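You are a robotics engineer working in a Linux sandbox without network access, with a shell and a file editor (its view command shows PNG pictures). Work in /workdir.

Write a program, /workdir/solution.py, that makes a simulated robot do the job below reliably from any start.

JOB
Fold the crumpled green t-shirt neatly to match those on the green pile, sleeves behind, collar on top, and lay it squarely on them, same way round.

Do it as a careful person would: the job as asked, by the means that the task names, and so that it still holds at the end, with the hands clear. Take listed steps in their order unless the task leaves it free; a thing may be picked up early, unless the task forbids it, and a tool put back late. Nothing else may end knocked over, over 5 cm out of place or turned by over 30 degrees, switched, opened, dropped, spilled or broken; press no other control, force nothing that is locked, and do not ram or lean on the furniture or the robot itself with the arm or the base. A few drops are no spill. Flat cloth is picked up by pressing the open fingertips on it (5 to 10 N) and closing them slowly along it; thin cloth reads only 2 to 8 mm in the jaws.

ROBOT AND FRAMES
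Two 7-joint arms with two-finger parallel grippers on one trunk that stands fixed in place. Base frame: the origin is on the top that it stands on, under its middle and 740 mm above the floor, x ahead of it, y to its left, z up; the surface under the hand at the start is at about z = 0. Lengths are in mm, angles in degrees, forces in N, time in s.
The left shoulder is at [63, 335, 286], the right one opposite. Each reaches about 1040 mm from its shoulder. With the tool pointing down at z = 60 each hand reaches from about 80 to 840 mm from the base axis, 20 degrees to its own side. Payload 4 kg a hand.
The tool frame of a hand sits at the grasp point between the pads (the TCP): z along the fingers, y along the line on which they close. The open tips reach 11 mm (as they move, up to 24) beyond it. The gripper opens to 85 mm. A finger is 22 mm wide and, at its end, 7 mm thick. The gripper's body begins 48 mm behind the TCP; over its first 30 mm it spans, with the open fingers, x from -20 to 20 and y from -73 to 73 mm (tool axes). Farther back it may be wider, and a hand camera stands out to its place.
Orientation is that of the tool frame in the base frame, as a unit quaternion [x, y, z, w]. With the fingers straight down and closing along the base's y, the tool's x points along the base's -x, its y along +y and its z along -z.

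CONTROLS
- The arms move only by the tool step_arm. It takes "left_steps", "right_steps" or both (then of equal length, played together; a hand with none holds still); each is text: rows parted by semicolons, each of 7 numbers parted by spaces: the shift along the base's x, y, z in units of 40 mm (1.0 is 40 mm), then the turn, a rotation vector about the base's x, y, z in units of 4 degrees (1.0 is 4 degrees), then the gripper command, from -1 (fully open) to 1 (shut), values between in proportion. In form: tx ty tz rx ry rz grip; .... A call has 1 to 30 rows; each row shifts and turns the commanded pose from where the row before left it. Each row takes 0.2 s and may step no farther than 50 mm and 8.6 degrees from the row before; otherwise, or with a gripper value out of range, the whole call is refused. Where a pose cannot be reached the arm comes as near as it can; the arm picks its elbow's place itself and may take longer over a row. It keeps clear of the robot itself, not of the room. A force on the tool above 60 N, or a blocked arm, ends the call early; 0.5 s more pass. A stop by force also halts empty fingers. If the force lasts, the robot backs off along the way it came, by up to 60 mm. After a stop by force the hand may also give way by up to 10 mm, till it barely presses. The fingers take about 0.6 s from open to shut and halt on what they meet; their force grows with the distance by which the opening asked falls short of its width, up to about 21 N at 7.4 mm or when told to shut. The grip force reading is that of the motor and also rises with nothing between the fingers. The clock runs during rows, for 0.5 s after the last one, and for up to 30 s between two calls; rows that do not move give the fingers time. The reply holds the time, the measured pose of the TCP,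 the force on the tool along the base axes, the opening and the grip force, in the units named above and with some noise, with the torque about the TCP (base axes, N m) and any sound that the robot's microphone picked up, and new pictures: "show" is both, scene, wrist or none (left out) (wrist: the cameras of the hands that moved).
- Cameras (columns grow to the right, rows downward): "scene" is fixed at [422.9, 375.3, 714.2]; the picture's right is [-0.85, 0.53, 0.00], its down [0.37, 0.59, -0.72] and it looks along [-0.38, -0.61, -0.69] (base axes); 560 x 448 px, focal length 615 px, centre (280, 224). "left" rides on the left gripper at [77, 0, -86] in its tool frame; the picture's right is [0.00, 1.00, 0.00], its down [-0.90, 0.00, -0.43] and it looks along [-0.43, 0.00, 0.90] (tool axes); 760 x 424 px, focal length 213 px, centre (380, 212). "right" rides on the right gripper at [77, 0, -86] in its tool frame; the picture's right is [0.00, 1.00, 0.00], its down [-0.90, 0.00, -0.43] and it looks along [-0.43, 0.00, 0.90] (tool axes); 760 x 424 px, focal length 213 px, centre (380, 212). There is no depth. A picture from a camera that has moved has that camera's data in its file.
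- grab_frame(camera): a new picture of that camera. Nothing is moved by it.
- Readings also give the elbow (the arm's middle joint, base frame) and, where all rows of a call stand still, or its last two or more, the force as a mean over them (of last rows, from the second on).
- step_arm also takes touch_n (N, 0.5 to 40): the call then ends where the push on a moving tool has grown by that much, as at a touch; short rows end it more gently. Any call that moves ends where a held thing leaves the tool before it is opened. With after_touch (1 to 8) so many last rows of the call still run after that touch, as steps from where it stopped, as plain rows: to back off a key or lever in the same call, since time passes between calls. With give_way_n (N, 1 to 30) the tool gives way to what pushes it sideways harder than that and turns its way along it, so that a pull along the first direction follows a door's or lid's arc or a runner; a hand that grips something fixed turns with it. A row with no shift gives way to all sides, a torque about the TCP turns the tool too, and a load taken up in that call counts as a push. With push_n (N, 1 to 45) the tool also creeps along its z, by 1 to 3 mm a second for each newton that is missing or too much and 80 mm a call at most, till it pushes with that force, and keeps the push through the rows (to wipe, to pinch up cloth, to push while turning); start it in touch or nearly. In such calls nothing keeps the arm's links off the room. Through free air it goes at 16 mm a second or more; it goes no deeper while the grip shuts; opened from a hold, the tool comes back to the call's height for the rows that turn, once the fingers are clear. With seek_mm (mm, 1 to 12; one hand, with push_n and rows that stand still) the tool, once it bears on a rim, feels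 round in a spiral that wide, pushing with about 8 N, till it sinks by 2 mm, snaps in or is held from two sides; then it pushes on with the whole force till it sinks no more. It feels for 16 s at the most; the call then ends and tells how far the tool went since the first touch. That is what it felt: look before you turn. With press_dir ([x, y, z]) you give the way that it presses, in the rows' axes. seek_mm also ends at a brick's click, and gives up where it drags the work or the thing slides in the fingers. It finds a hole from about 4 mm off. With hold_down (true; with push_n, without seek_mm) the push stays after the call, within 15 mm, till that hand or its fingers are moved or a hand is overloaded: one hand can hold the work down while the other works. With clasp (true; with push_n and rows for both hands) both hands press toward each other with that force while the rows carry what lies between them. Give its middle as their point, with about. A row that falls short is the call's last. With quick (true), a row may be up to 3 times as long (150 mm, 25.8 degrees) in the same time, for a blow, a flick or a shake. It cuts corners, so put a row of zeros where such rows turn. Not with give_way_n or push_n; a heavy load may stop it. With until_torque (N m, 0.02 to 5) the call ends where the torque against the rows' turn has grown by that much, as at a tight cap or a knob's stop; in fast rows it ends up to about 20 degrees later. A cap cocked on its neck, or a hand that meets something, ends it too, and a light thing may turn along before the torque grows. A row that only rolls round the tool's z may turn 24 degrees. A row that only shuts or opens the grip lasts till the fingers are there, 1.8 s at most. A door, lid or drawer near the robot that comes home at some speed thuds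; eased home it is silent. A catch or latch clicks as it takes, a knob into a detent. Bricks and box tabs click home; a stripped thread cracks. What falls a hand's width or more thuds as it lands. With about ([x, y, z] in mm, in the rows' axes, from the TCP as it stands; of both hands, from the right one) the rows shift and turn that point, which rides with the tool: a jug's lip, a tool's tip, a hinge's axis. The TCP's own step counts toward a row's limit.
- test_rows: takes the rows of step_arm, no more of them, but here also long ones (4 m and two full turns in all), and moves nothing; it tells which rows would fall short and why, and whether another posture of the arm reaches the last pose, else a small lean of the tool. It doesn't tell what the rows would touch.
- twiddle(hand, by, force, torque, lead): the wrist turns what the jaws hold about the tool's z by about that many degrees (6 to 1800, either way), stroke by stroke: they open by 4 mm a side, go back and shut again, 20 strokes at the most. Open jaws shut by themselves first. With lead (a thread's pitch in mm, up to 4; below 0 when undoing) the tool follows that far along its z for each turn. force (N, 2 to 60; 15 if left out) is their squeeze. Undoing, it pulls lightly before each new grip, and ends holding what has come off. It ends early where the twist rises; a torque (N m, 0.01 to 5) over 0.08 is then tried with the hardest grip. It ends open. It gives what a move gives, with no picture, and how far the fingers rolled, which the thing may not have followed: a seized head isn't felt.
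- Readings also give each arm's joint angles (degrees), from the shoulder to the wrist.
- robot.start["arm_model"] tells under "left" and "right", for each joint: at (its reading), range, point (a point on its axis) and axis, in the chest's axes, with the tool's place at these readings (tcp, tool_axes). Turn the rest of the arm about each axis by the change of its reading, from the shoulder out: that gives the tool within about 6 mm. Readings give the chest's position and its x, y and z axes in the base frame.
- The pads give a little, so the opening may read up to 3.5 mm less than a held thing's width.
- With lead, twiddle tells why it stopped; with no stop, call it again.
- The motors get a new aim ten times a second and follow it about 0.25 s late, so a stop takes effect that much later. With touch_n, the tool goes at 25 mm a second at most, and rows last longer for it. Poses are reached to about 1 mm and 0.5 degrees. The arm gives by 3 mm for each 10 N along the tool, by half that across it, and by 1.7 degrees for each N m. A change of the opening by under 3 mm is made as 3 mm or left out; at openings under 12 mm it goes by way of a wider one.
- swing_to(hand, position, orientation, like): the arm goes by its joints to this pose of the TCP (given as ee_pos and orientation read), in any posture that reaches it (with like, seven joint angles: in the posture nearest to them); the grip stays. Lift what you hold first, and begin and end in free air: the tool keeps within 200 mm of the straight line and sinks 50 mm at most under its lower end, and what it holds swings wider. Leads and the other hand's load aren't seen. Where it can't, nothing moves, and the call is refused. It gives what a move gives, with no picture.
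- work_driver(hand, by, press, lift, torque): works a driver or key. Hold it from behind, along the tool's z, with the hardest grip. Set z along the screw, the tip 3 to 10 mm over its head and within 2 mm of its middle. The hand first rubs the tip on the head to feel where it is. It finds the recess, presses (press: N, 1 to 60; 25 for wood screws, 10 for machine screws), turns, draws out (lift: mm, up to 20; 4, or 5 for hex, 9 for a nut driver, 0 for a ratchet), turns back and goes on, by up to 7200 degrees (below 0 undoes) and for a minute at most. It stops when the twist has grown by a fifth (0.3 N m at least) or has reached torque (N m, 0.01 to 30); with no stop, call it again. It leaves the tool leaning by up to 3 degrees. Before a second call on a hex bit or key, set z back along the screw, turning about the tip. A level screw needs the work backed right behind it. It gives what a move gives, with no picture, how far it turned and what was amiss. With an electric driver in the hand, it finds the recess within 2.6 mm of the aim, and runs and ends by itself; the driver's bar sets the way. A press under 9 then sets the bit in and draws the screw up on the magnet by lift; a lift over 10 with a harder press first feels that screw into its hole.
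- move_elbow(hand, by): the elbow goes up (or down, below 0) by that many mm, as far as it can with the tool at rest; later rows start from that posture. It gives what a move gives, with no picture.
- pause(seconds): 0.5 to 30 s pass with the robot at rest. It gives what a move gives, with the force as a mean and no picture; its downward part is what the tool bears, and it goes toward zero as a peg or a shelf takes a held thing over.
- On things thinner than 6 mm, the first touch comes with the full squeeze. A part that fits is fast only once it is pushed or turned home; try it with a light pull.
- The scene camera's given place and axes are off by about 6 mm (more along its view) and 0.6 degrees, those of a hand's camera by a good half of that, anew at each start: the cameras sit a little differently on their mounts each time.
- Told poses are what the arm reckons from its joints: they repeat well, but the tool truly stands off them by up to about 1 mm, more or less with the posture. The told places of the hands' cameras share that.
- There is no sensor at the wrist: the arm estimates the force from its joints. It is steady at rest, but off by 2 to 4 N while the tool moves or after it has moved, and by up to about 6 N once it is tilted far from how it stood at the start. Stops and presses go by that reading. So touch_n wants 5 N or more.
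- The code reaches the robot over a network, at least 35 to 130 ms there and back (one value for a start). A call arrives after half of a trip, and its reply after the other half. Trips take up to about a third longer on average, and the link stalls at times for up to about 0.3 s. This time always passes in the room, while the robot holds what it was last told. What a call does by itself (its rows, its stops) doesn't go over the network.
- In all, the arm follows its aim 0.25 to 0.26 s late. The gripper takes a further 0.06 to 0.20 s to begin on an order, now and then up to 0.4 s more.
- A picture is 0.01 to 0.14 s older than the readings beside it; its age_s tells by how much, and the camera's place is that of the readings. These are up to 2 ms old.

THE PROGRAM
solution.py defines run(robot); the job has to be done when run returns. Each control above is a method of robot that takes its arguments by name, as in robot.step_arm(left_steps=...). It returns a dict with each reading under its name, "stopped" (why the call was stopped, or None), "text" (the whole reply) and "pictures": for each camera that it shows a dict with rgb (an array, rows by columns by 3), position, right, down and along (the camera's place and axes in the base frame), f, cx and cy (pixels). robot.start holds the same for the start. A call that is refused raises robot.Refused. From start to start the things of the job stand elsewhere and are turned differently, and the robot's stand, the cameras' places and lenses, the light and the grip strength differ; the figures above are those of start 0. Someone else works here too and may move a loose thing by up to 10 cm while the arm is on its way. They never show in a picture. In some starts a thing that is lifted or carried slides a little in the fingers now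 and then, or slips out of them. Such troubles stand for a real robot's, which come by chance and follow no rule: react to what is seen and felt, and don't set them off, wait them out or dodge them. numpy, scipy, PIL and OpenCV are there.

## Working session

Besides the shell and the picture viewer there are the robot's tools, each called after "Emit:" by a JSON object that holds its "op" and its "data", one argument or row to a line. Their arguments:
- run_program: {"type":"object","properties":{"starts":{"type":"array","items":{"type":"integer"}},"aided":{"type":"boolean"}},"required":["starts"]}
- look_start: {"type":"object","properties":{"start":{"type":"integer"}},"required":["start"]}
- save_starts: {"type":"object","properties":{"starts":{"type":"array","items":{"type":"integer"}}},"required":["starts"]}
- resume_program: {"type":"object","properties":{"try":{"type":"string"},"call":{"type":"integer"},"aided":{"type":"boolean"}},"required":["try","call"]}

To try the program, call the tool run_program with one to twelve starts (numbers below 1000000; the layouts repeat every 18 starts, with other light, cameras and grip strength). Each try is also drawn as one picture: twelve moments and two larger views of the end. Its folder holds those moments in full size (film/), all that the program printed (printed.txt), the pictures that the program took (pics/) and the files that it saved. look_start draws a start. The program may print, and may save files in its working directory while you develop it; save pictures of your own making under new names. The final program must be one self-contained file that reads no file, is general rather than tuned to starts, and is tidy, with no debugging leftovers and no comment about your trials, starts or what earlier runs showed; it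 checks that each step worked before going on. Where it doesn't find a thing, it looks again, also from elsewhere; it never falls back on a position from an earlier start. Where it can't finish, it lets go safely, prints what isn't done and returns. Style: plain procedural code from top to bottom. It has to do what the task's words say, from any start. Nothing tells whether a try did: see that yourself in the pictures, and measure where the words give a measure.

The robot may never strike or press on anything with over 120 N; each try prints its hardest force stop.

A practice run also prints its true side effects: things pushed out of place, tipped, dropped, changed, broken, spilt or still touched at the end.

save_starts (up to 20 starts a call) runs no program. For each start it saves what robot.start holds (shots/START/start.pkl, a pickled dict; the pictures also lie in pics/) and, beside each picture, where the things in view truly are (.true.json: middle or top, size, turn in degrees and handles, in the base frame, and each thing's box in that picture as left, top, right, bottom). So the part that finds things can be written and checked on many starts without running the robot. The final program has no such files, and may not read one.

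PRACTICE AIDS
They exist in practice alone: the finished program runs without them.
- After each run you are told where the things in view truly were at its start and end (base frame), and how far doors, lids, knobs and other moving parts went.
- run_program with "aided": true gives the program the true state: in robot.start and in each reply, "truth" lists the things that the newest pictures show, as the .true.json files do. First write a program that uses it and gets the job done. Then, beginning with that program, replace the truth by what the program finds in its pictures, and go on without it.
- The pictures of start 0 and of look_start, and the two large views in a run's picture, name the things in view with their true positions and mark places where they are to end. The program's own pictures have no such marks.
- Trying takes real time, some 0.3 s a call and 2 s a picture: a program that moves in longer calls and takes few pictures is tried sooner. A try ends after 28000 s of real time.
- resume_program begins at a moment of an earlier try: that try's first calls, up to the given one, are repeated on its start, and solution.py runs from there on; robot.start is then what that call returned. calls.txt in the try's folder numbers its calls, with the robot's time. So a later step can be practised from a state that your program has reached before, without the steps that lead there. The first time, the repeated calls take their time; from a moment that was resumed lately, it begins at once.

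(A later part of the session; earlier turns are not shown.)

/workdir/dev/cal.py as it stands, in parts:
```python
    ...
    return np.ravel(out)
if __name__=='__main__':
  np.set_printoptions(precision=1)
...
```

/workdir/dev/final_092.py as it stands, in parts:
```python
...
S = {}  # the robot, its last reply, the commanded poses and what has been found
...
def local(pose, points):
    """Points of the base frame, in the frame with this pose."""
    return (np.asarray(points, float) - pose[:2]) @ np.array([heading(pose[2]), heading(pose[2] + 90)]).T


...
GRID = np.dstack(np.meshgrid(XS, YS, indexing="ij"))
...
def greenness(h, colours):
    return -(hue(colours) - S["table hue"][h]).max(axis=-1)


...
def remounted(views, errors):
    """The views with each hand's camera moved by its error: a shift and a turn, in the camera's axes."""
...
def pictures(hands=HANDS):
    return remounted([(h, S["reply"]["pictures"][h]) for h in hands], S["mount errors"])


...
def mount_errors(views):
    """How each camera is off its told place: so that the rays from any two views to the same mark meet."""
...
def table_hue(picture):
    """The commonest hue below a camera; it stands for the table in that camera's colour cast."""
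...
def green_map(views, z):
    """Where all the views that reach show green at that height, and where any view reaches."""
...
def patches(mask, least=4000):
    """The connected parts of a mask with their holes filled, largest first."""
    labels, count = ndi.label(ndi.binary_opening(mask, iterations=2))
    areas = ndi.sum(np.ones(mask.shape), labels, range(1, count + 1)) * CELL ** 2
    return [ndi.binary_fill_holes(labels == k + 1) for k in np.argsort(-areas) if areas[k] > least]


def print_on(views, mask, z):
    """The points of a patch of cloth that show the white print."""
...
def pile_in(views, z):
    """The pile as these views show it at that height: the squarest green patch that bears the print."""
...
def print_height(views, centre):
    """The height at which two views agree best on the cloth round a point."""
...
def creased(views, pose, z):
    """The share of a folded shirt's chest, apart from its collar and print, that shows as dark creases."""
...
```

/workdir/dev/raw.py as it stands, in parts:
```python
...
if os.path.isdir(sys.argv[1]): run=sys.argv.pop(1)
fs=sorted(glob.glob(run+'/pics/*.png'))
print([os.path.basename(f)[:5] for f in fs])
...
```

Emit:
{"op": "run_program", "data": {
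  "starts": [288,289,290,291,292,293,294,295,296,297,298,299],
  "aided": false
}}

```text
start 288: the program ran to its end; ended at 630 s after 229 calls; force stops 0; side effects: none; picture: runs/092_start288/film.png
truly, at the start (base frame, mm): green t-shirt middle [295.0, -144.0, 22.0], its own corners (two of the hem, then the upper outer ends) [[233.0, -182.0, 17.0], [240.0, -151.0, 2.0], [294.0, -173.0, 1.0], [255.0, -35.0, 1.0]], the middle of its top edge [331.0, -133.0, 4.0], 23% lying open; folded green t-shirt middle [284.0, -482.0, 51.0], turned -90.0 degrees; folded green t-shirt middle [279.0, -481.0, 30.0], turned -89.0 degrees; folded green t-shirt middle [285.0, -487.0, 10.0], turned -91.0 degrees; folded purple t-shirt middle [554.0, -346.0, 30.0], turned -89.0 degrees; folded purple t-shirt middle [560.0, -352.0, 10.0], turned -91.0 degrees; peg basket middle [575.0, 210.0, 25.0], turned -90.0 degrees
truly, at the end (base frame, mm): green t-shirt middle [286.0, -481.0, 73.0], its own corners (two of the hem, then the upper outer ends) [[365.0, -427.0, 72.0], [370.0, -516.0, 72.0], [316.0, -456.0, 68.0], [309.0, -511.0, 73.0]], the middle of its top edge [379.0, -491.0, 67.0], 26% lying open; folded green t-shirt middle [284.0, -482.0, 51.0], turned -90.0 degrees; folded green t-shirt middle [279.0, -481.0, 30.0], turned -89.0 degrees; folded green t-shirt middle [285.0, -487.0, 10.0], turned -91.0 degrees; guest tray middle [305.0, 430.0, 13.0], turned -90.0 degrees; peg basket middle [575.0, 210.0, 25.0], turned -90.0 degrees; guest soap middle [225.0, 610.0, 26.0], turned -99.0 degrees; folded purple t-shirt middle [554.0, -346.0, 30.0], turned -89.0 degrees; guest soap middle [315.0, 642.0, 26.0], turned -94.0 degrees; folded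 purple t-shirt middle [560.0, -352.0, 10.0], turned -91.0 degrees
The shirt is folded and lies on the pile.

start 289: the program ran to its end; ended at 488 s after 170 calls; force stops 0; side effects: none; picture: runs/092_start289/film.png
truly, at the start (base frame, mm): green t-shirt middle [280.0, -36.0, 22.0], its own corners (two of the hem, then the upper outer ends) [[221.0, -77.0, 17.0], [226.0, -46.0, 2.0], [281.0, -64.0, 1.0], [234.0, 71.0, 1.0]], the middle of its top edge [316.0, -22.0, 4.0], 23% lying open; folded purple t-shirt middle [554.0, -296.0, 30.0], turned -89.0 degrees; folded purple t-shirt middle [560.0, -302.0, 10.0], turned -91.0 degrees; folded green t-shirt middle [284.0, -432.0, 51.0], turned -90.0 degrees; folded green t-shirt middle [279.0, -431.0, 30.0], turned -89.0 degrees; folded green t-shirt middle [285.0, -437.0, 10.0], turned -91.0 degrees; peg basket middle [575.0, 260.0, 25.0], turned -90.0 degrees
truly, at the end (base frame, mm): green t-shirt middle [268.0, -430.0, 74.0], its own corners (two of the hem, then the upper outer ends) [[350.0, -397.0, 74.0], [366.0, -476.0, 72.0], [310.0, -430.0, 66.0], [294.0, -460.0, 77.0]], the middle of its top edge [353.0, -443.0, 69.0], 26% lying open; folded green t-shirt middle [284.0, -432.0, 51.0], turned -90.0 degrees; folded green t-shirt middle [279.0, -431.0, 30.0], turned -89.0 degrees; folded green t-shirt middle [285.0, -437.0, 10.0], turned -91.0 degrees; guest tray middle [305.0, 480.0, 13.0], turned -90.0 degrees; peg basket middle [575.0, 260.0, 25.0], turned -90.0 degrees; folded purple t-shirt middle [554.0, -296.0, 30.0], turned -89.0 degrees; folded purple t-shirt middle [560.0, -302.0, 10.0], turned -91.0 degrees
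The shirt is folded and lies on the pile.

start 290: the program ran to its end; ended at 433 s after 149 calls; force stops 0; side effects: none; picture: runs/092_start290/film.png
truly, at the start (base frame, mm): green t-shirt middle [335.0, -83.0, 22.0], its own corners (two of the hem, then the upper outer ends) [[295.0, -144.0, 17.0], [288.0, -113.0, 2.0], [347.0, -110.0, 1.0], [252.0, -1.0, 1.0]], the middle of its top edge [363.0, -57.0, 4.0], 23% lying open; peg basket middle [625.0, 310.0, 25.0], turned -90.0 degrees; folded green t-shirt middle [334.0, -382.0, 51.0], turned -90.0 degrees; folded green t-shirt middle [329.0, -381.0, 30.0], turned -89.0 degrees; folded purple t-shirt middle [604.0, -246.0, 30.0], turned -89.0 degrees; folded green t-shirt middle [335.0, -387.0, 10.0], turned -91.0 degrees; folded purple t-shirt middle [610.0, -252.0, 10.0], turned -91.0 degrees
truly, at the end (base frame, mm): green t-shirt middle [325.0, -380.0, 72.0], its own corners (two of the hem, then the upper outer ends) [[410.0, -359.0, 69.0], [422.0, -429.0, 74.0], [350.0, -341.0, 71.0], [345.0, -430.0, 74.0]], the middle of its top edge [415.0, -381.0, 68.0], 27% lying open; folded green t-shirt middle [334.0, -382.0, 51.0], turned -90.0 degrees; folded green t-shirt middle [329.0, -382.0, 30.0], turned -89.0 degrees; folded green t-shirt middle [335.0, -387.0, 10.0], turned -91.0 degrees; peg basket middle [625.0, 310.0, 25.0], turned -90.0 degrees; guest tray middle [355.0, 530.0, 13.0], turned -90.0 degrees; folded purple t-shirt middle [604.0, -246.0, 30.0], turned -89.0 degrees; folded purple t-shirt middle [610.0, -252.0, 10.0], turned -91.0 degrees
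The shirt is folded and lies on the pile.

start 291: the program ran to its end; ended at 461 s after 169 calls; force stops 0; side effects: none; picture: runs/092_start291/film.png
truly, at the start (base frame, mm): green t-shirt middle [262.0, 4.0, 22.0], its own corners (two of the hem, then the upper outer ends) [[230.0, -61.0, 17.0], [219.0, -31.0, 2.0], [277.0, -21.0, 1.0], [170.0, 75.0, 1.0]], the middle of its top edge [287.0, 33.0, 4.0], 23% lying open; folded purple t-shirt middle [554.0, -196.0, 30.0], turned -89.0 degrees; folded purple t-shirt middle [560.0, -202.0, 10.0], turned -91.0 degrees; folded green t-shirt middle [284.0, -332.0, 51.0], turned -90.0 degrees; folded green t-shirt middle [279.0, -331.0, 30.0], turned -89.0 degrees; folded green t-shirt middle [285.0, -337.0, 10.0], turned -91.0 degrees; peg basket middle [575.0, 360.0, 25.0], turned -90.0 degrees
truly, at the end (base frame, mm): green t-shirt middle [280.0, -329.0, 73.0], its own corners (two of the hem, then the upper outer ends) [[366.0, -296.0, 71.0], [367.0, -375.0, 76.0], [323.0, -353.0, 66.0], [302.0, -369.0, 77.0]], the middle of its top edge [374.0, -322.0, 69.0], 28% lying open; folded green t-shirt middle [284.0, -332.0, 51.0], turned -90.0 degrees; folded green t-shirt middle [279.0, -331.0, 30.0], turned -89.0 degrees; folded green t-shirt middle [285.0, -337.0, 10.0], turned -91.0 degrees; peg basket middle [575.0, 360.0, 25.0], turned -90.0 degrees; guest tray middle [305.0, 580.0, 13.0], turned -90.0 degrees; folded purple t-shirt middle [554.0, -196.0, 30.0], turned -89.0 degrees; folded purple t-shirt middle [560.0, -202.0, 10.0], turned -91.0 degrees
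The shirt is folded and lies on the pile.

start 292: the program ran to its end; ended at 384 s after 131 calls; force stops 0; side effects: none; picture: runs/092_start292/film.png
truly, at the start (base frame, mm): green t-shirt middle [207.0, -274.0, 22.0], its own corners (two of the hem, then the upper outer ends) [[143.0, -309.0, 17.0], [152.0, -278.0, 2.0], [205.0, -303.0, 1.0], [174.0, -163.0, 1.0]], the middle of its top edge [245.0, -265.0, 4.0], 23% lying open; folded green t-shirt middle [284.0, -632.0, 51.0], turned -90.0 degrees; folded green t-shirt middle [279.0, -631.0, 30.0], turned -89.0 degrees; folded green t-shirt middle [285.0, -637.0, 10.0], turned -91.0 degrees; folded purple t-shirt middle [554.0, -496.0, 30.0], turned -89.0 degrees; folded purple t-shirt middle [560.0, -502.0, 10.0], turned -91.0 degrees; peg basket middle [575.0, 60.0, 25.0], turned -90.0 degrees
truly, at the end (base frame, mm): green t-shirt middle [281.0, -638.0, 76.0], its own corners (two of the hem, then the upper outer ends) [[366.0, -600.0, 70.0], [363.0, -656.0, 74.0], [289.0, -600.0, 77.0], [303.0, -663.0, 77.0]], the middle of its top edge [372.0, -648.0, 72.0], 26% lying open; folded green t-shirt middle [284.0, -632.0, 51.0], turned -90.0 degrees; folded green t-shirt middle [279.0, -631.0, 30.0], turned -89.0 degrees; folded green t-shirt middle [285.0, -637.0, 10.0], turned -91.0 degrees; guest tray middle [305.0, 280.0, 13.0], turned -90.0 degrees; guest soap middle [315.0, 492.0, 26.0], turned -94.0 degrees; guest soap middle [225.0, 460.0, 26.0], turned -99.0 degrees; guest soap middle [225.0, 524.0, 26.0], turned -89.0 degrees; guest soap middle [315.0, 556.0, 26.0], turned -84.0 degrees; guest soap middle [225.0, 588.0, 26.0], turned -79.0 degrees;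 folded purple t-shirt middle [554.0, -496.0, 30.0], turned -89.0 degrees; folded purple t-shirt middle [560.0, -502.0, 10.0], turned -91.0 degrees
The shirt is folded and lies on the pile.

start 293: the program ran to its end; ended at 363 s after 118 calls; force stops 0; side effects: none; picture: runs/092_start293/film.png
truly, at the start (base frame, mm): green t-shirt middle [321.0, -30.0, 22.0], its own corners (two of the hem, then the upper outer ends) [[254.0, -58.0, 17.0], [266.0, -28.0, 2.0], [316.0, -59.0, 1.0], [298.0, 84.0, 1.0]], the middle of its top edge [359.0, -25.0, 4.0], 24% lying open; folded purple t-shirt middle [604.0, -246.0, 30.0], turned -89.0 degrees; folded green t-shirt middle [334.0, -382.0, 51.0], turned -90.0 degrees; folded purple t-shirt middle [610.0, -252.0, 10.0], turned -91.0 degrees; folded green t-shirt middle [329.0, -381.0, 30.0], turned -89.0 degrees; folded green t-shirt middle [335.0, -387.0, 10.0], turned -91.0 degrees; peg basket middle [625.0, 310.0, 25.0], turned -90.0 degrees
truly, at the end (base frame, mm): green t-shirt middle [332.0, -382.0, 73.0], its own corners (two of the hem, then the upper outer ends) [[419.0, -344.0, 71.0], [417.0, -417.0, 69.0], [361.0, -347.0, 70.0], [347.0, -415.0, 72.0]], the middle of its top edge [423.0, -381.0, 69.0], 27% lying open; folded green t-shirt middle [334.0, -382.0, 51.0], turned -90.0 degrees; folded green t-shirt middle [329.0, -381.0, 30.0], turned -89.0 degrees; folded green t-shirt middle [335.0, -387.0, 10.0], turned -91.0 degrees; peg basket middle [625.0, 310.0, 25.0], turned -90.0 degrees; guest tray middle [355.0, 530.0, 13.0], turned -90.0 degrees; folded purple t-shirt middle [604.0, -246.0, 30.0], turned -89.0 degrees; folded purple t-shirt middle [610.0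, -252.0, 10.0], turned -91.0 degrees
The shirt is folded and lies on the pile.

start 294: the program ran to its end; ended at 390 s after 138 calls; force stops 0; side effects: none; picture: runs/092_start294/film.png
truly, at the start (base frame, mm): green t-shirt middle [335.0, -158.0, 22.0], its own corners (two of the hem, then the upper outer ends) [[285.0, -211.0, 17.0], [284.0, -179.0, 2.0], [342.0, -186.0, 1.0], [267.0, -63.0, 1.0]], the middle of its top edge [367.0, -137.0, 4.0], 24% lying open; folded green t-shirt middle [334.0, -482.0, 51.0], turned -90.0 degrees; folded purple t-shirt middle [604.0, -346.0, 30.0], turned -89.0 degrees; peg basket middle [625.0, 210.0, 25.0], turned -90.0 degrees; folded green t-shirt middle [329.0, -481.0, 30.0], turned -89.0 degrees; folded purple t-shirt middle [610.0, -352.0, 10.0], turned -91.0 degrees; folded green t-shirt middle [335.0, -487.0, 10.0], turned -91.0 degrees
truly, at the end (base frame, mm): green t-shirt middle [332.0, -484.0, 76.0], its own corners (two of the hem, then the upper outer ends) [[409.0, -446.0, 72.0], [413.0, -526.0, 70.0], [370.0, -502.0, 67.0], [361.0, -499.0, 75.0]], the middle of its top edge [415.0, -497.0, 79.0], 25% lying open; folded green t-shirt middle [334.0, -482.0, 51.0], turned -90.0 degrees; folded green t-shirt middle [329.0, -481.0, 30.0], turned -89.0 degrees; folded green t-shirt middle [335.0, -487.0, 10.0], turned -91.0 degrees; guest tray middle [355.0, 430.0, 13.0], turned -90.0 degrees; peg basket middle [625.0, 210.0, 25.0], turned -90.0 degrees; folded purple t-shirt middle [604.0, -346.0, 30.0], turned -89.0 degrees; guest soap middle [365.0, 642.0, 26.0], turned -94.0 degrees; guest soap middle [275.0, 610.0, 26.0], turned -99.0 degrees; folded purple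 t-shirt middle [610.0, -352.0, 10.0], turned -91.0 degrees
The shirt is folded and lies on the pile.

start 295: the program ran to its end; ended at 377 s after 134 calls; force stops 0; side effects: none; picture: runs/092_start295/film.png
truly, at the start (base frame, mm): green t-shirt middle [235.0, -288.0, 22.0], its own corners (two of the hem, then the upper outer ends) [[192.0, -347.0, 17.0], [186.0, -315.0, 2.0], [245.0, -315.0, 1.0], [157.0, -202.0, 1.0]], the middle of its top edge [264.0, -264.0, 4.0], 23% lying open; folded green t-shirt middle [284.0, -632.0, 51.0], turned -90.0 degrees; folded green t-shirt middle [279.0, -631.0, 30.0], turned -89.0 degrees; folded green t-shirt middle [285.0, -637.0, 10.0], turned -91.0 degrees; folded purple t-shirt middle [554.0, -496.0, 30.0], turned -89.0 degrees; folded purple t-shirt middle [560.0, -502.0, 10.0], turned -91.0 degrees; peg basket middle [575.0, 60.0, 25.0], turned -90.0 degrees
truly, at the end (base frame, mm): green t-shirt middle [282.0, -636.0, 73.0], its own corners (two of the hem, then the upper outer ends) [[369.0, -587.0, 74.0], [363.0, -660.0, 70.0], [312.0, -610.0, 73.0], [304.0, -668.0, 73.0]], the middle of its top edge [368.0, -624.0, 72.0], 26% lying open; folded green t-shirt middle [284.0, -632.0, 51.0], turned -90.0 degrees; folded green t-shirt middle [279.0, -631.0, 30.0], turned -89.0 degrees; folded green t-shirt middle [285.0, -637.0, 10.0], turned -91.0 degrees; guest tray middle [305.0, 280.0, 13.0], turned -90.0 degrees; guest soap middle [315.0, 492.0, 26.0], turned -94.0 degrees; guest soap middle [225.0, 460.0, 26.0], turned -99.0 degrees; guest soap middle [225.0, 524.0, 26.0], turned -89.0 degrees; guest soap middle [315.0, 556.0, 26.0], turned -84.0 degrees; guest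 soap middle [225.0, 588.0, 26.0], turned -79.0 degrees; folded purple t-shirt middle [554.0, -496.0, 30.0], turned -89.0 degrees; folded purple t-shirt middle [560.0, -502.0, 10.0], turned -91.0 degrees
The shirt is folded and lies on the pile.

start 296: the program ran to its end; ended at 397 s after 141 calls; force stops 0; side effects: none; picture: runs/092_start296/film.png
truly, at the start (base frame, mm): green t-shirt middle [268.0, -318.0, 22.0], its own corners (two of the hem, then the upper outer ends) [[200.0, -342.0, 17.0], [213.0, -313.0, 2.0], [262.0, -346.0, 1.0], [253.0, -203.0, 1.0]], the middle of its top edge [306.0, -315.0, 4.0], 23% lying open; folded purple t-shirt middle [554.0, -496.0, 30.0], turned -89.0 degrees; folded purple t-shirt middle [560.0, -502.0, 10.0], turned -91.0 degrees; folded green t-shirt middle [284.0, -632.0, 51.0], turned -90.0 degrees; folded green t-shirt middle [279.0, -631.0, 30.0], turned -89.0 degrees; folded green t-shirt middle [285.0, -637.0, 10.0], turned -91.0 degrees; peg basket middle [575.0, 60.0, 25.0], turned -90.0 degrees
truly, at the end (base frame, mm): green t-shirt middle [284.0, -634.0, 74.0], its own corners (two of the hem, then the upper outer ends) [[373.0, -604.0, 80.0], [361.0, -677.0, 71.0], [312.0, -599.0, 78.0], [312.0, -661.0, 70.0]], the middle of its top edge [376.0, -628.0, 70.0], 26% lying open; guest tray middle [305.0, 280.0, 13.0], turned -90.0 degrees; guest soap middle [315.0, 492.0, 26.0], turned -94.0 degrees; guest soap middle [225.0, 460.0, 26.0], turned -99.0 degrees; guest soap middle [225.0, 524.0, 26.0], turned -89.0 degrees; guest soap middle [315.0, 556.0, 26.0], turned -84.0 degrees; guest soap middle [225.0, 588.0, 26.0], turned -79.0 degrees; folded purple t-shirt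 middle [554.0, -496.0, 30.0], turned -89.0 degrees; folded purple t-shirt middle [560.0, -502.0, 10.0], turned -91.0 degrees
The shirt is folded and lies on the pile.

start 297: the program ran to its end; ended at 372 s after 124 calls; force stops 0; side effects: none; picture: runs/092_start297/film.png
truly, at the start (base frame, mm): green t-shirt middle [247.0, 69.0, 22.0], its own corners (two of the hem, then the upper outer ends) [[203.0, 12.0, 17.0], [198.0, 43.0, 2.0], [257.0, 41.0, 1.0], [172.0, 158.0, 1.0]], the middle of its top edge [278.0, 92.0, 4.0], 24% lying open; peg basket middle [575.0, 360.0, 25.0], turned -90.0 degrees; folded purple t-shirt middle [554.0, -196.0, 30.0], turned -89.0 degrees; folded purple t-shirt middle [560.0, -202.0, 10.0], turned -91.0 degrees; folded green t-shirt middle [284.0, -332.0, 51.0], turned -90.0 degrees; folded green t-shirt middle [279.0, -331.0, 30.0], turned -89.0 degrees; guest tray middle [305.0, 580.0, 13.0], turned -90.0 degrees; folded green t-shirt middle [285.0, -337.0, 10.0], turned -91.0 degrees
truly, at the end (base frame, mm): green t-shirt middle [277.0, -330.0, 72.0], its own corners (two of the hem, then the upper outer ends) [[365.0, -302.0, 71.0], [360.0, -366.0, 72.0], [306.0, -300.0, 70.0], [301.0, -376.0, 75.0]], the middle of its top edge [374.0, -327.0, 66.0], 28% lying open; folded green t-shirt middle [284.0, -332.0, 51.0], turned -90.0 degrees; folded green t-shirt middle [279.0, -331.0, 30.0], turned -89.0 degrees; folded green t-shirt middle [285.0, -337.0, 10.0], turned -91.0 degrees; peg basket middle [575.0, 360.0, 25.0], turned -90.0 degrees; guest tray middle [305.0, 580.0, 13.0], turned -90.0 degrees; folded purple t-shirt middle [554.0, -196.0, 30.0], turned -89.0 degrees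; folded purple t-shirt middle [560.0, -202.0, 10.0], turned -91.0 degrees
The shirt is folded and lies on the pile.

start 298: the program ran to its end; ended at 1137 s after 411 calls; force stops 0; side effects: none; picture: runs/092_start298/film.png
truly, at the start (base frame, mm): green t-shirt middle [223.0, 54.0, 22.0], its own corners (two of the hem, then the upper outer ends) [[167.0, 8.0, 17.0], [170.0, 40.0, 2.0], [226.0, 26.0, 1.0], [168.0, 157.0, 1.0]], the middle of its top edge [257.0, 71.0, 4.0], 23% lying open; folded purple t-shirt middle [554.0, -196.0, 30.0], turned -89.0 degrees; folded purple t-shirt middle [560.0, -202.0, 10.0], turned -91.0 degrees; folded green t-shirt middle [284.0, -332.0, 51.0], turned -90.0 degrees; peg basket middle [575.0, 360.0, 25.0], turned -90.0 degrees; folded green t-shirt middle [279.0, -331.0, 30.0], turned -89.0 degrees; folded green t-shirt middle [285.0, -337.0, 10.0], turned -91.0 degrees
truly, at the end (base frame, mm): green t-shirt middle [285.0, -332.0, 72.0], its own corners (two of the hem, then the upper outer ends) [[367.0, -298.0, 70.0], [377.0, -360.0, 71.0], [322.0, -307.0, 68.0], [297.0, -370.0, 76.0]], the middle of its top edge [374.0, -326.0, 76.0], 27% lying open; folded green t-shirt middle [284.0, -332.0, 51.0], turned -90.0 degrees; folded green t-shirt middle [279.0, -331.0, 30.0], turned -89.0 degrees; folded green t-shirt middle [285.0, -337.0, 10.0], turned -91.0 degrees; peg basket middle [575.0, 360.0, 25.0], turned -90.0 degrees; guest tray middle [305.0, 580.0, 13.0], turned -90.0 degrees; folded purple t-shirt middle [554.0, -196.0, 30.0], turned -89.0 degrees; folded purple t-shirt middle [560.0, -202.0, 10.0], turned -91.0 degrees
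Starting over: the shirt could not be spread
The shirt is folded and lies on the pile.

start 299: the program ran to its end; ended at 371 s after 130 calls; force stops 0; side effects: none; picture: runs/092_start299/film.png
truly, at the start (base frame, mm): green t-shirt middle [252.0, -42.0, 22.0], its own corners (two of the hem, then the upper outer ends) [[188.0, -77.0, 17.0], [197.0, -46.0, 2.0], [250.0, -71.0, 1.0], [219.0, 69.0, 1.0]], the middle of its top edge [290.0, -33.0, 4.0], 23% lying open; folded purple t-shirt middle [604.0, -246.0, 30.0], turned -89.0 degrees; folded green t-shirt middle [334.0, -382.0, 51.0], turned -90.0 degrees; folded purple t-shirt middle [610.0, -252.0, 10.0], turned -91.0 degrees; folded green t-shirt middle [329.0, -381.0, 30.0], turned -89.0 degrees; peg basket middle [625.0, 310.0, 25.0], turned -90.0 degrees; folded green t-shirt middle [335.0, -387.0, 10.0], turned -91.0 degrees
truly, at the end (base frame, mm): green t-shirt middle [334.0, -379.0, 73.0], its own corners (two of the hem, then the upper outer ends) [[423.0, -351.0, 74.0], [412.0, -400.0, 77.0], [368.0, -351.0, 69.0], [356.0, -417.0, 76.0]], the middle of its top edge [426.0, -375.0, 78.0], 26% lying open; folded green t-shirt middle [334.0, -382.0, 51.0], turned -90.0 degrees; folded green t-shirt middle [329.0, -381.0, 30.0], turned -89.0 degrees; folded green t-shirt middle [335.0, -387.0, 10.0], turned -91.0 degrees; peg basket middle [625.0, 310.0, 25.0], turned -90.0 degrees; guest tray middle [355.0, 530.0, 13.0], turned -90.0 degrees; folded purple t-shirt middle [604.0, -246.0, 30.0], turned -89.0 degrees; folded purple t-shirt middle [610.0, -252.0, 10.0], turned -91.0 degrees
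The shirt is folded and lies on the pile.
```

```bash
cd /workdir; python3 dev/ends.py 092; ls runs/092_start289/film runs/092_start289 | tr '\n' ' '; cat dev/ends.py
```

```text
runs/092_start289: calls.txt film film.png pics printed.txt solution.py  runs/092_start289/film: 00_0s.png 01_28s.png 02_53s.png 03_81s.png 04_105s.png 05_140s.png 06_169s.png 07_216s.png 08_275s.png 09_346s.png 10_411s.png 11_488s.png """top view + scene view of each run's end, true pile outline drawn"""
import os
import sys; sys.path.insert(0,'/workdir/dev')
from viz import *
allr=sorted(glob.glob('runs/*')); last=allr[-1].split('_')[0]
runs=[r for x in (sys.argv[1:] or [last]) for r in sorted(glob.glob(f'runs/{x}*'))]
GY={-482:{0,6,15,17},-432:{1,13},-382:{2,5,11,14},-332:{3,9,10},-632:{4,7,8},-282:{12},-582:{16}}
ims=[]
for r in runs:
    if 'lies on the pile' not in open(r+'/printed.txt').read(): continue
    n=int(r.split('start')[1])%18; c=np.array([334 if n in (2,5,6,11,13,14,16,17) else 284,[y for y in GY if n in GY[y]][0]],float)
    fs=sorted(glob.glob(r+'/pics/*_right.png'),key=lambda f:int(f.split('/')[-1].split('_')[0]))
    dev=os.path.exists(r+'/log.txt')
    p=load(fs[-2])
    im=ortho(p,80,c[0]-135,c[0]+135,c[1]-135,c[1]+135,res=0.75)
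    im=np.clip(im*(120/np.median(im[120:240,120:240,1])),0,255).astype(np.uint8)
    cv2.rectangle(im,(int(180-90/.75),int(180-99.5/.75)),(int(180+90/.75),int(180+99.5/.75)),(0,0,255),1)
    cv2.putText(im,r[5:],(100,352),0,.5,(0,255,255),2)
    s=load(sorted(glob.glob(r+'/pics/*_scene.png'),key=lambda f:int(f.split('/')[-1].split('_')[0]))[-1]) if dev else None
    if dev:
        d=np.array([*c,50])-s['position']
        u,v=[int(s['c'+k]+s['f']*(d@s[a])/(d@s['along'])) for k,a in (('x','right'),('y','down'))]
        big=cv2.copyMakeBorder(s['rgb'][:,:,::-1],300,300,300,300,0)
        side=cv2.resize(big[v+200:v+400,u+200:u+400],(300,300),interpolation=cv2.INTER_CUBIC)
        im=np.hstack([im,cv2.copyMakeBorder(np.clip(side*1.3,0,255).astype(np.uint8),30,im.shape[0]-330,0,0,0)])
    ims.append(im)
sheet(ims,3 if dev else 5,'v/a.png',1980)
```

View /workdir/v/a.png

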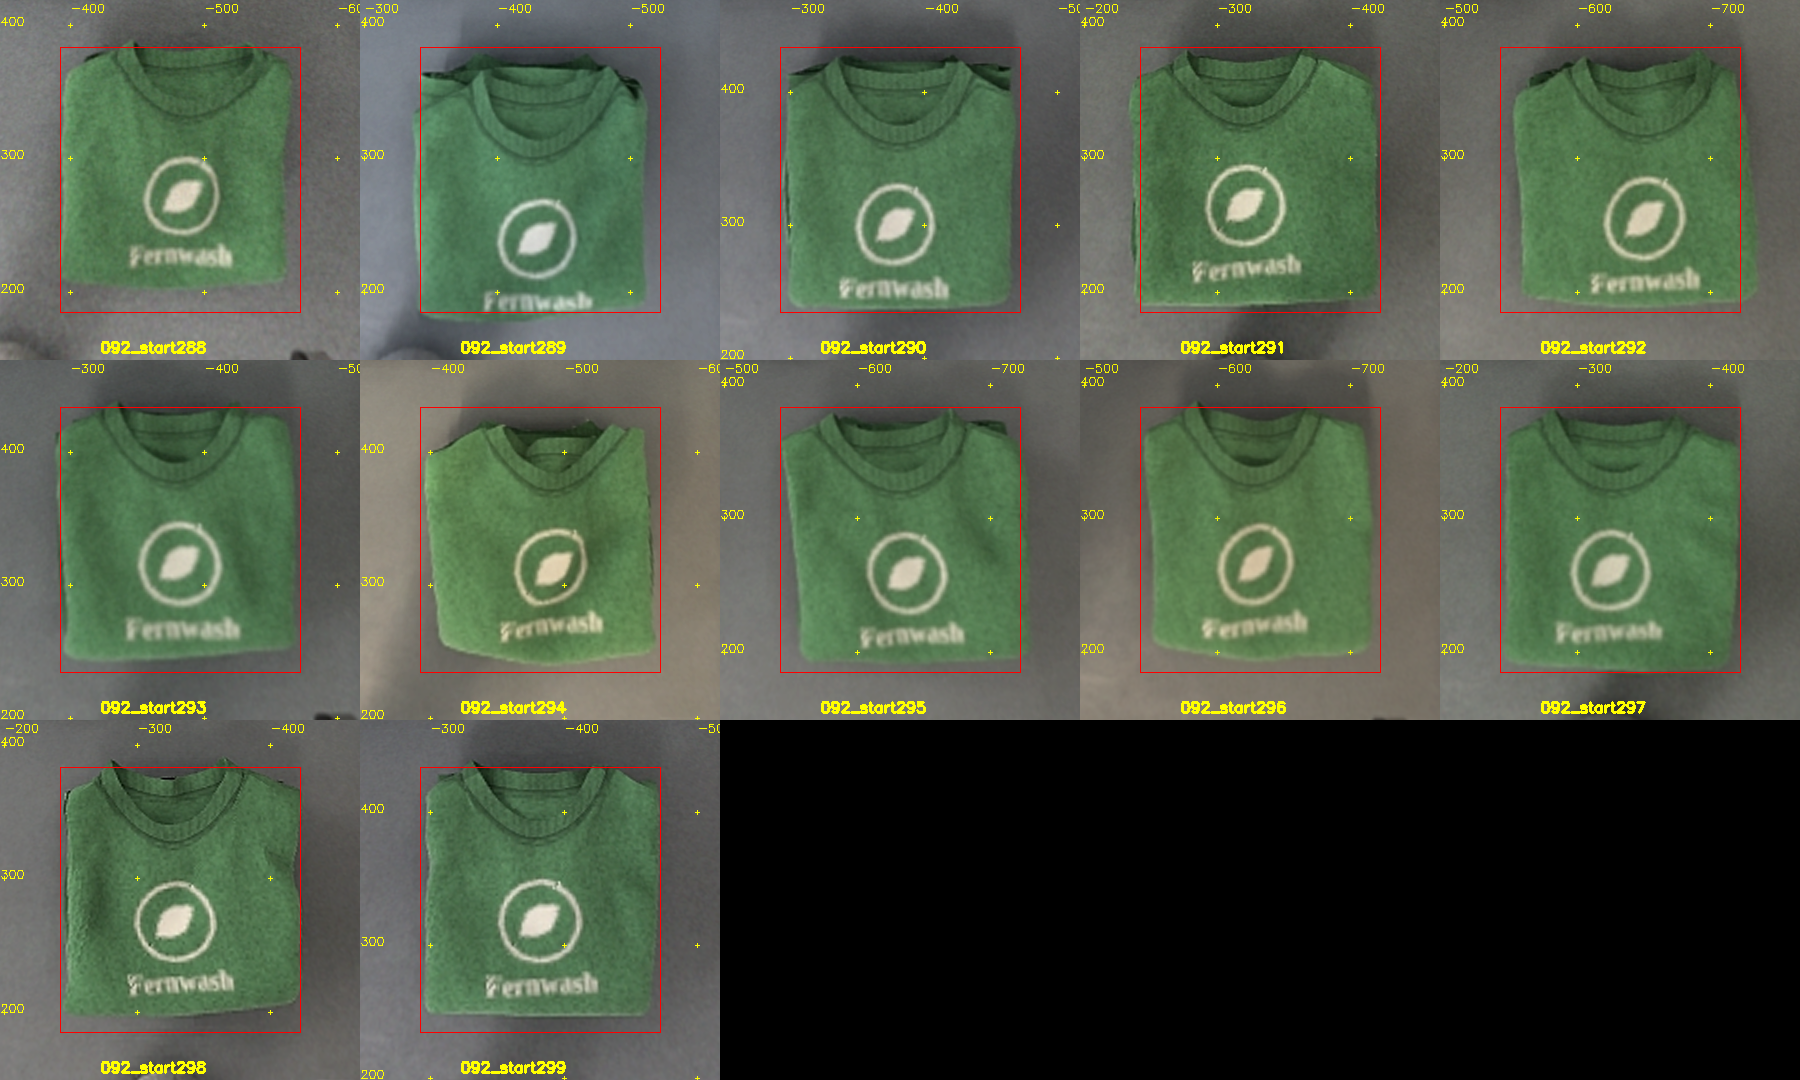

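```bash
cd /workdir; python3 - <<'E'
from PIL import Image
import glob
print(Image.open('runs/092_start289/film.png').size, Image.open('runs/092_start289/film/11_488s.png').size)
E
```

```text
(1280, 1000) (640, 400)
```

View /workdir/runs/092_start294/film.png

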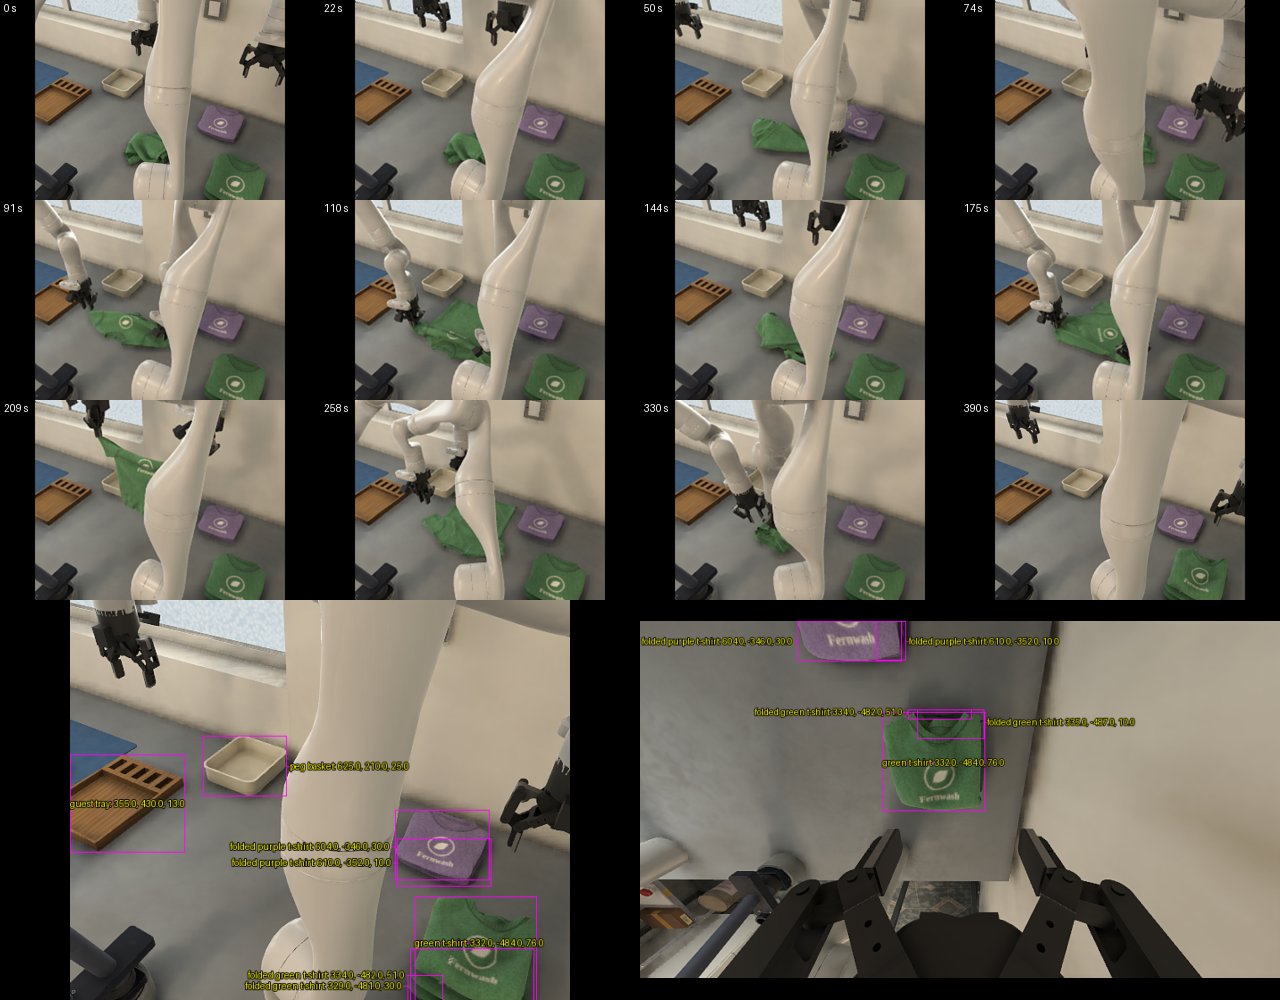

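```bash
cd /workdir; python3 - <<'E'
from PIL import Image, ImageDraw
import glob
rs=sorted(glob.glob('runs/092_*'))
o=Image.new('RGB',(640*3,400*4))
for i,r in enumerate(rs):
    m=Image.open(sorted(glob.glob(r+'/film/*'))[-1]).convert('RGB'); ImageDraw.Draw(m).text((5,20),r[-3:],fill=(255,255,0))
    o.paste(m,((i%3)*640,(i//3)*400))
o.save('v/b.png')
E
sed -n 1,60p dev/side.py
```

```text
import sys; sys.path.insert(0,'/workdir/dev')
from viz import *
ims=[]
for a in sys.argv[1:]:
  for r in sorted(glob.glob('runs/'+a+'*')):
    f=sorted(glob.glob(r+'/pics/*_right.png'),key=lambda f:int(f.split('/')[-1].split('_')[0]))[-1]
    im=cv2.imread(f)[130:300,280:480]
    im=cv2.resize(cv2.convertScaleAbs(im,alpha=1.5),None,fx=3,fy=3,interpolation=cv2.INTER_CUBIC)
    cv2.putText(im,r[5:],(4,16),0,.6,(255,255,0),2); ims.append(im)
sheet(ims,3,'v/a.png')
```

View /workdir/v/b.png

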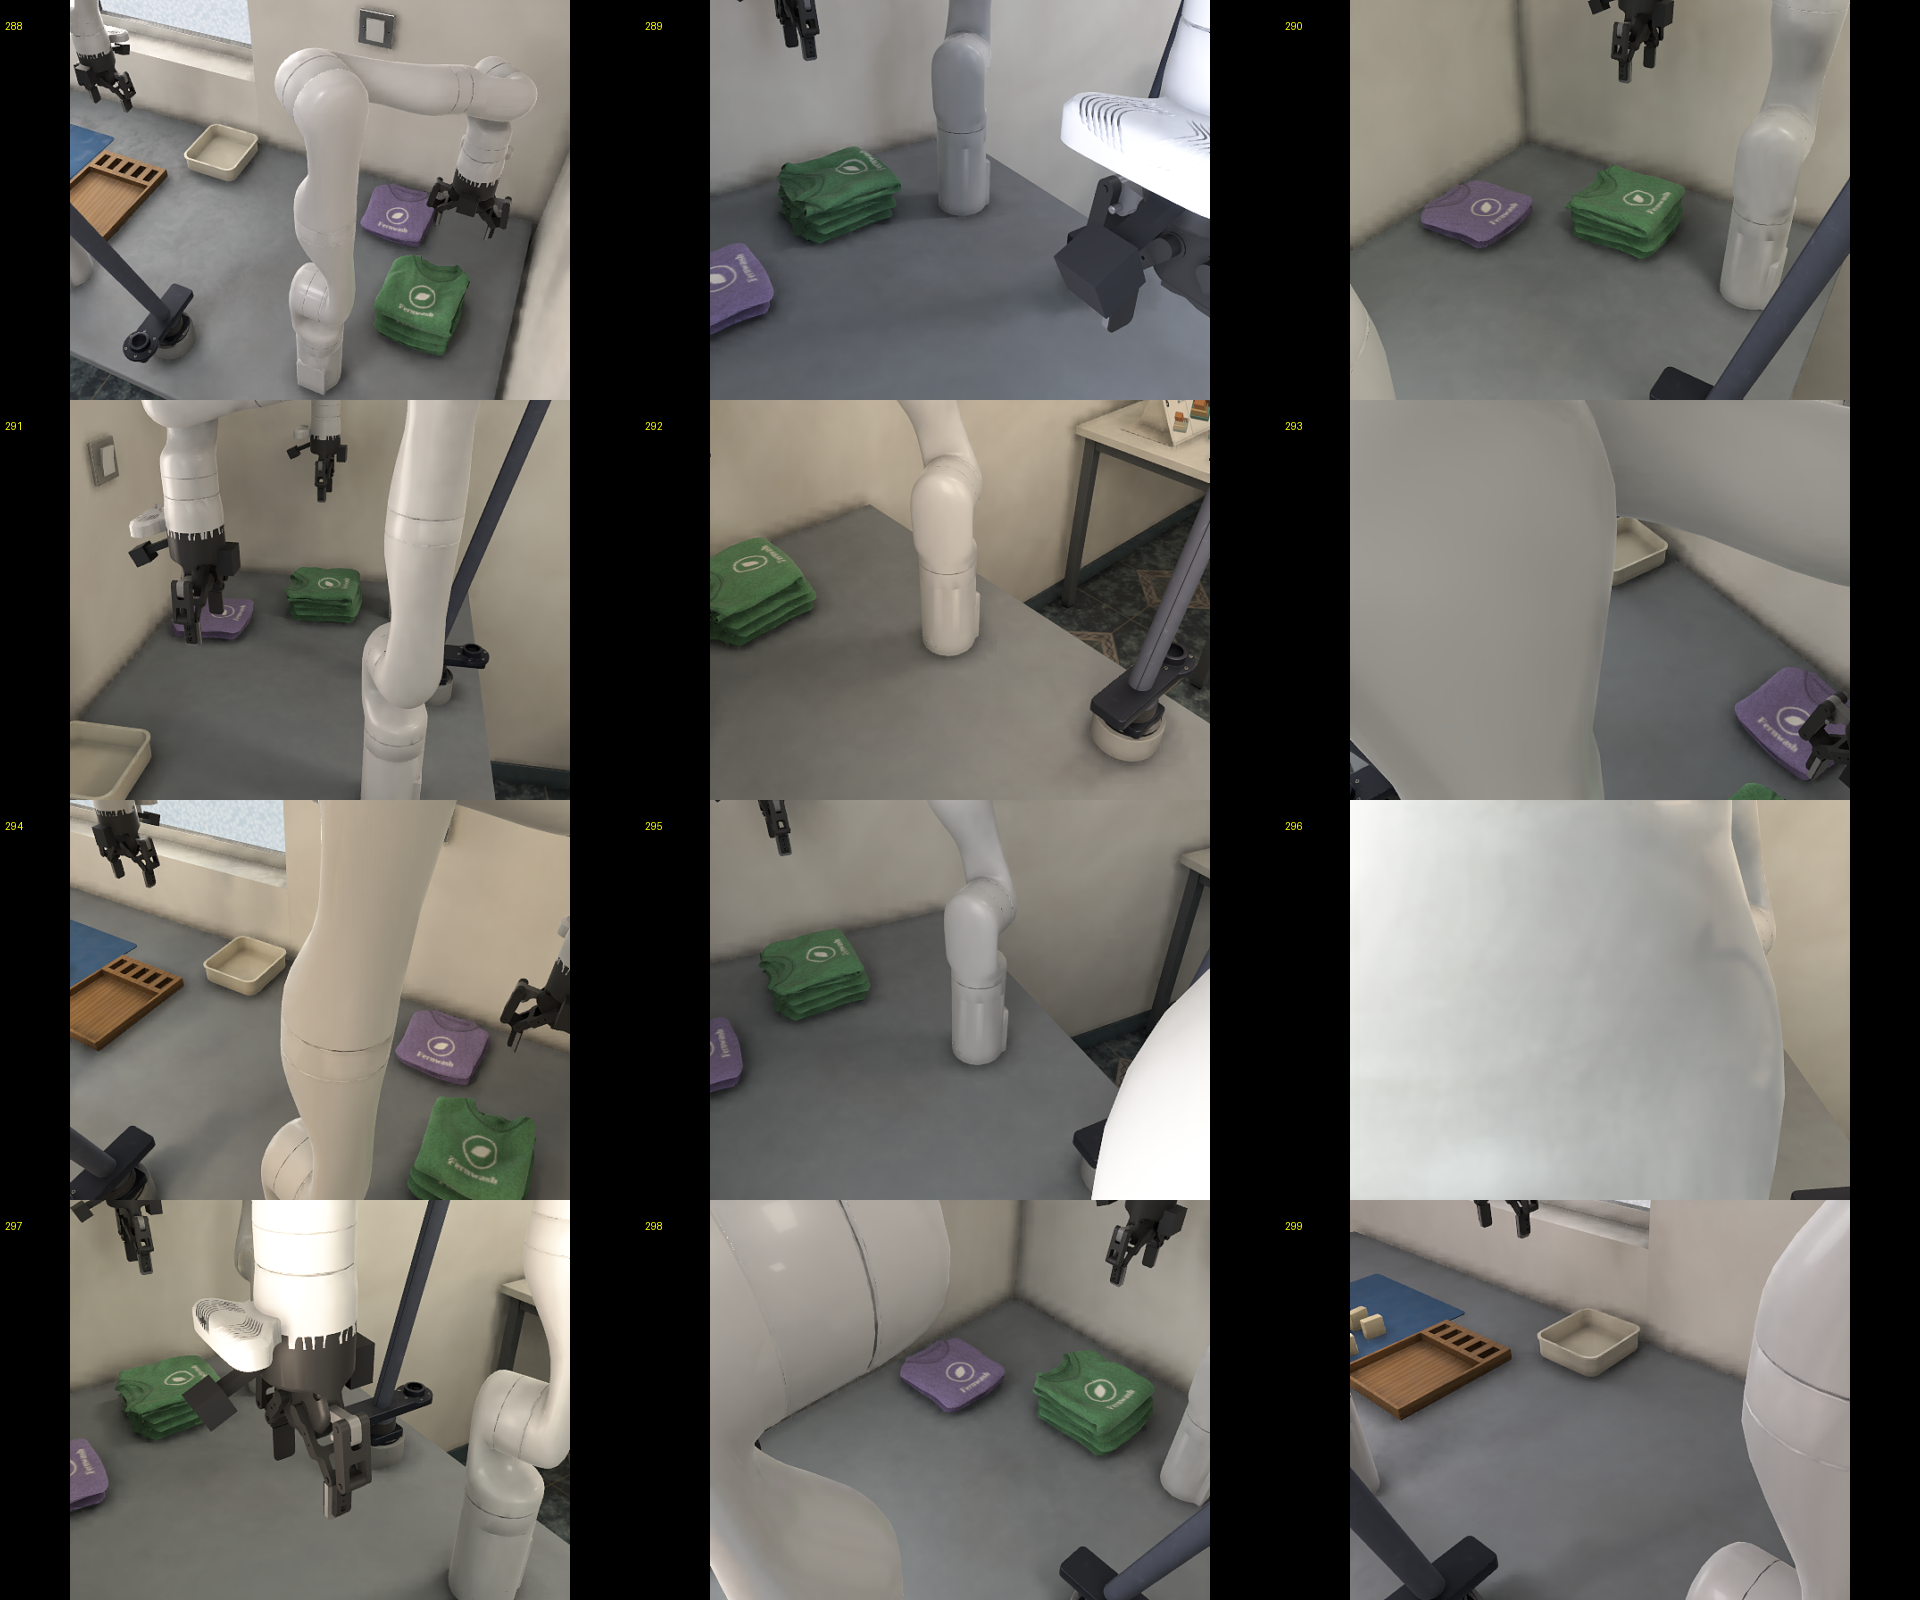

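```bash
cd /workdir; cat > dev/meas.py <<'E'
"""replays the calibration of tidy runs and measures the end state against the true pile"""
import sys,glob,json,os
from multiprocessing import Pool
from PIL import Image
exec(open('/workdir/dev/final_092.py').read())
GY={-482:{0,6,15,17},-432:{1,13},-382:{2,5,11,14},-332:{3,9,10},-632:{4,7,8},-282:{12},-582:{16}}
def load(f):
    j=json.load(open(f[:-4]+'.json')); j['rgb']=np.array(Image.open(f).convert('RGB'))
    for k in ('position','right','down','along'): j[k]=np.array(j[k],float)
    return f[:-4].split('_')[-1],j
def one(r):
    fs=sorted([f for f in glob.glob(r+'/pics/*.png') if 'scene' not in f and not f.split('/')[-1].startswith('000')],key=lambda f:(int(f.split('/')[-1].split('_')[0]),f))
    v=[load(f) for f in fs[:10]]
    S["mount errors"]=mount_errors(v)
    S["table hue"]={h:table_hue(p) for h,p in remounted(v[-2:],S["mount errors"])}
    n=int(r.split('start')[1])%18; c=np.array([334 if n in (2,5,6,11,13,14,16,17) else 284,[y for y in GY if n in GY[y]][0]],float)
    pv=remounted([load(f) for f in fs[10:12]],S["mount errors"]); ptop=print_height(pv,c); pile=pile_in(pv,ptop-12)
    pp=print_on(pv,pile['mask'],ptop)
    ev=remounted([load(f) for f in fs[-2:]],S["mount errors"]); top=print_height(ev,c)
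    g=green_map(ev,top-14)[0]; patch=max(patches(g),key=lambda p:(p&pile['mask']).sum())
    w=print_on(ev,patch,top); flat=local(pile['pose'],GRID[patch])
    lo,hi=flat.min(0),flat.max(0)
    return f"{r[-3:]} pile {np.round(pile['pose'][:2]-c)} size {np.round(pile['size'])} top {ptop} | end top {top} rise {top-60} size {np.round(hi-lo)} over: collar {-lo[0]-pile['size'][0]/2:.0f} fold {hi[0]-pile['size'][0]/2:.0f} sides {-lo[1]-pile['size'][1]/2:.0f} {hi[1]-pile['size'][1]/2:.0f} print shift {np.round(local(pile['pose'],w.mean(0))-local(pile['pose'],pp.mean(0)))} creased {creased(ev,pile['pose'],top):.3f}"
if __name__=='__main__':
    with Pool(4) as p:
        for l in p.map(one,sorted(glob.glob('/workdir/runs/'+sys.argv[1]+'_*'))): print(l)
E
ls runs/092_start289/pics | head -30 | tr '\n' ' '; timeout 550 python3 dev/meas.py 092
```

```text
000_left.json 000_left.png 000_right.json 000_right.png 000_scene.json 000_scene.png 001_left.json 001_left.png 001_right.json 001_right.png 002_left.json 002_left.png 002_right.json 002_right.png 003_left.json 003_left.png 003_right.json 003_right.png 005_left.json 005_left.png 005_right.json 005_right.png 006_left.json 006_left.png 006_right.json 006_right.png 007_left.json 007_left.png 007_right.json 007_right.png multiprocessing.pool.RemoteTraceback: 
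"""
Traceback (most recent call last):
  File "/workdir/dev/meas.py", line 17, in one
    pv=remounted([load(f) for f in fs[10:12]],S["mount errors"]); ptop=print_height(pv,c); pile=pile_in(pv,ptop-12)
                                                                       ~~~~~~~~~~~~^^^^^^
  File "<string>", line 671, in print_height
ValueError: max() iterable argument is empty
"""

The above exception was the direct cause of the following exception:

Traceback (most recent call last):
  File "/workdir/dev/meas.py", line 26, in <module>
    for l in p.map(one,sorted(glob.glob('/workdir/runs/'+sys.argv[1]+'_*'))): print(l)
             ~~~~~^^^^^^^^^^^^^^^^^^^^^^^^^^^^^^^^^^^^^^^^^^^^^^^^^^^^^^^^^^
ValueError: max() iterable argument is empty
```

```bash
cd /workdir; ls runs/092_start289/pics/*.png | xargs -n1 basename | tr '\n' ' '; echo; head -16 runs/092_start289/calls.txt | cut -c1-110; tail -8 runs/092_start289/calls.txt | cut -c1-110
```

```text
000_left.png 000_right.png 000_scene.png 001_left.png 001_right.png 002_left.png 002_right.png 003_left.png 003_right.png 005_left.png 005_right.png 006_left.png 006_right.png 007_left.png 007_right.png 009_right.png 011_left.png 011_right.png 026_left.png 026_right.png 039_left.png 039_right.png 058_left.png 058_right.png 071_left.png 071_right.png 084_left.png 084_right.png 101_left.png 101_right.png 117_left.png 117_right.png 128_left.png 128_right.png 144_left.png 144_right.png 156_left.png 156_right.png 165_left.png 165_right.png 174_left.png 174_right.png 183_left.png 183_right.png 186_left.png 186_right.png 187_right.png 194_left.png 194_right.png 207_left.png 207_right.png 209_right.png 
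1 0.8 s step_arm
2 3.1 s step_arm
3 5.4 s step_arm
4 7.9 s step_arm
5 9.1 s step_arm
6 14.8 s step_arm
7 16.0 s step_arm
8 17.6 s swing_to
9 21.7 s step_arm
10 25.1 s swing_to
11 27.7 s test_rows
12 30.9 s step_arm
13 31.9 s step_arm
14 33.9 s step_arm
15 36.5 s step_arm
16 43.2 s step_arm
163 464.4 s step_arm
164 470.4 s step_arm
165 473.2 s step_arm
166 477.8 s step_arm
167 481.6 s step_arm
168 483.4 s step_arm
169 484.7 s step_arm
170 487.7 s swing_to
```

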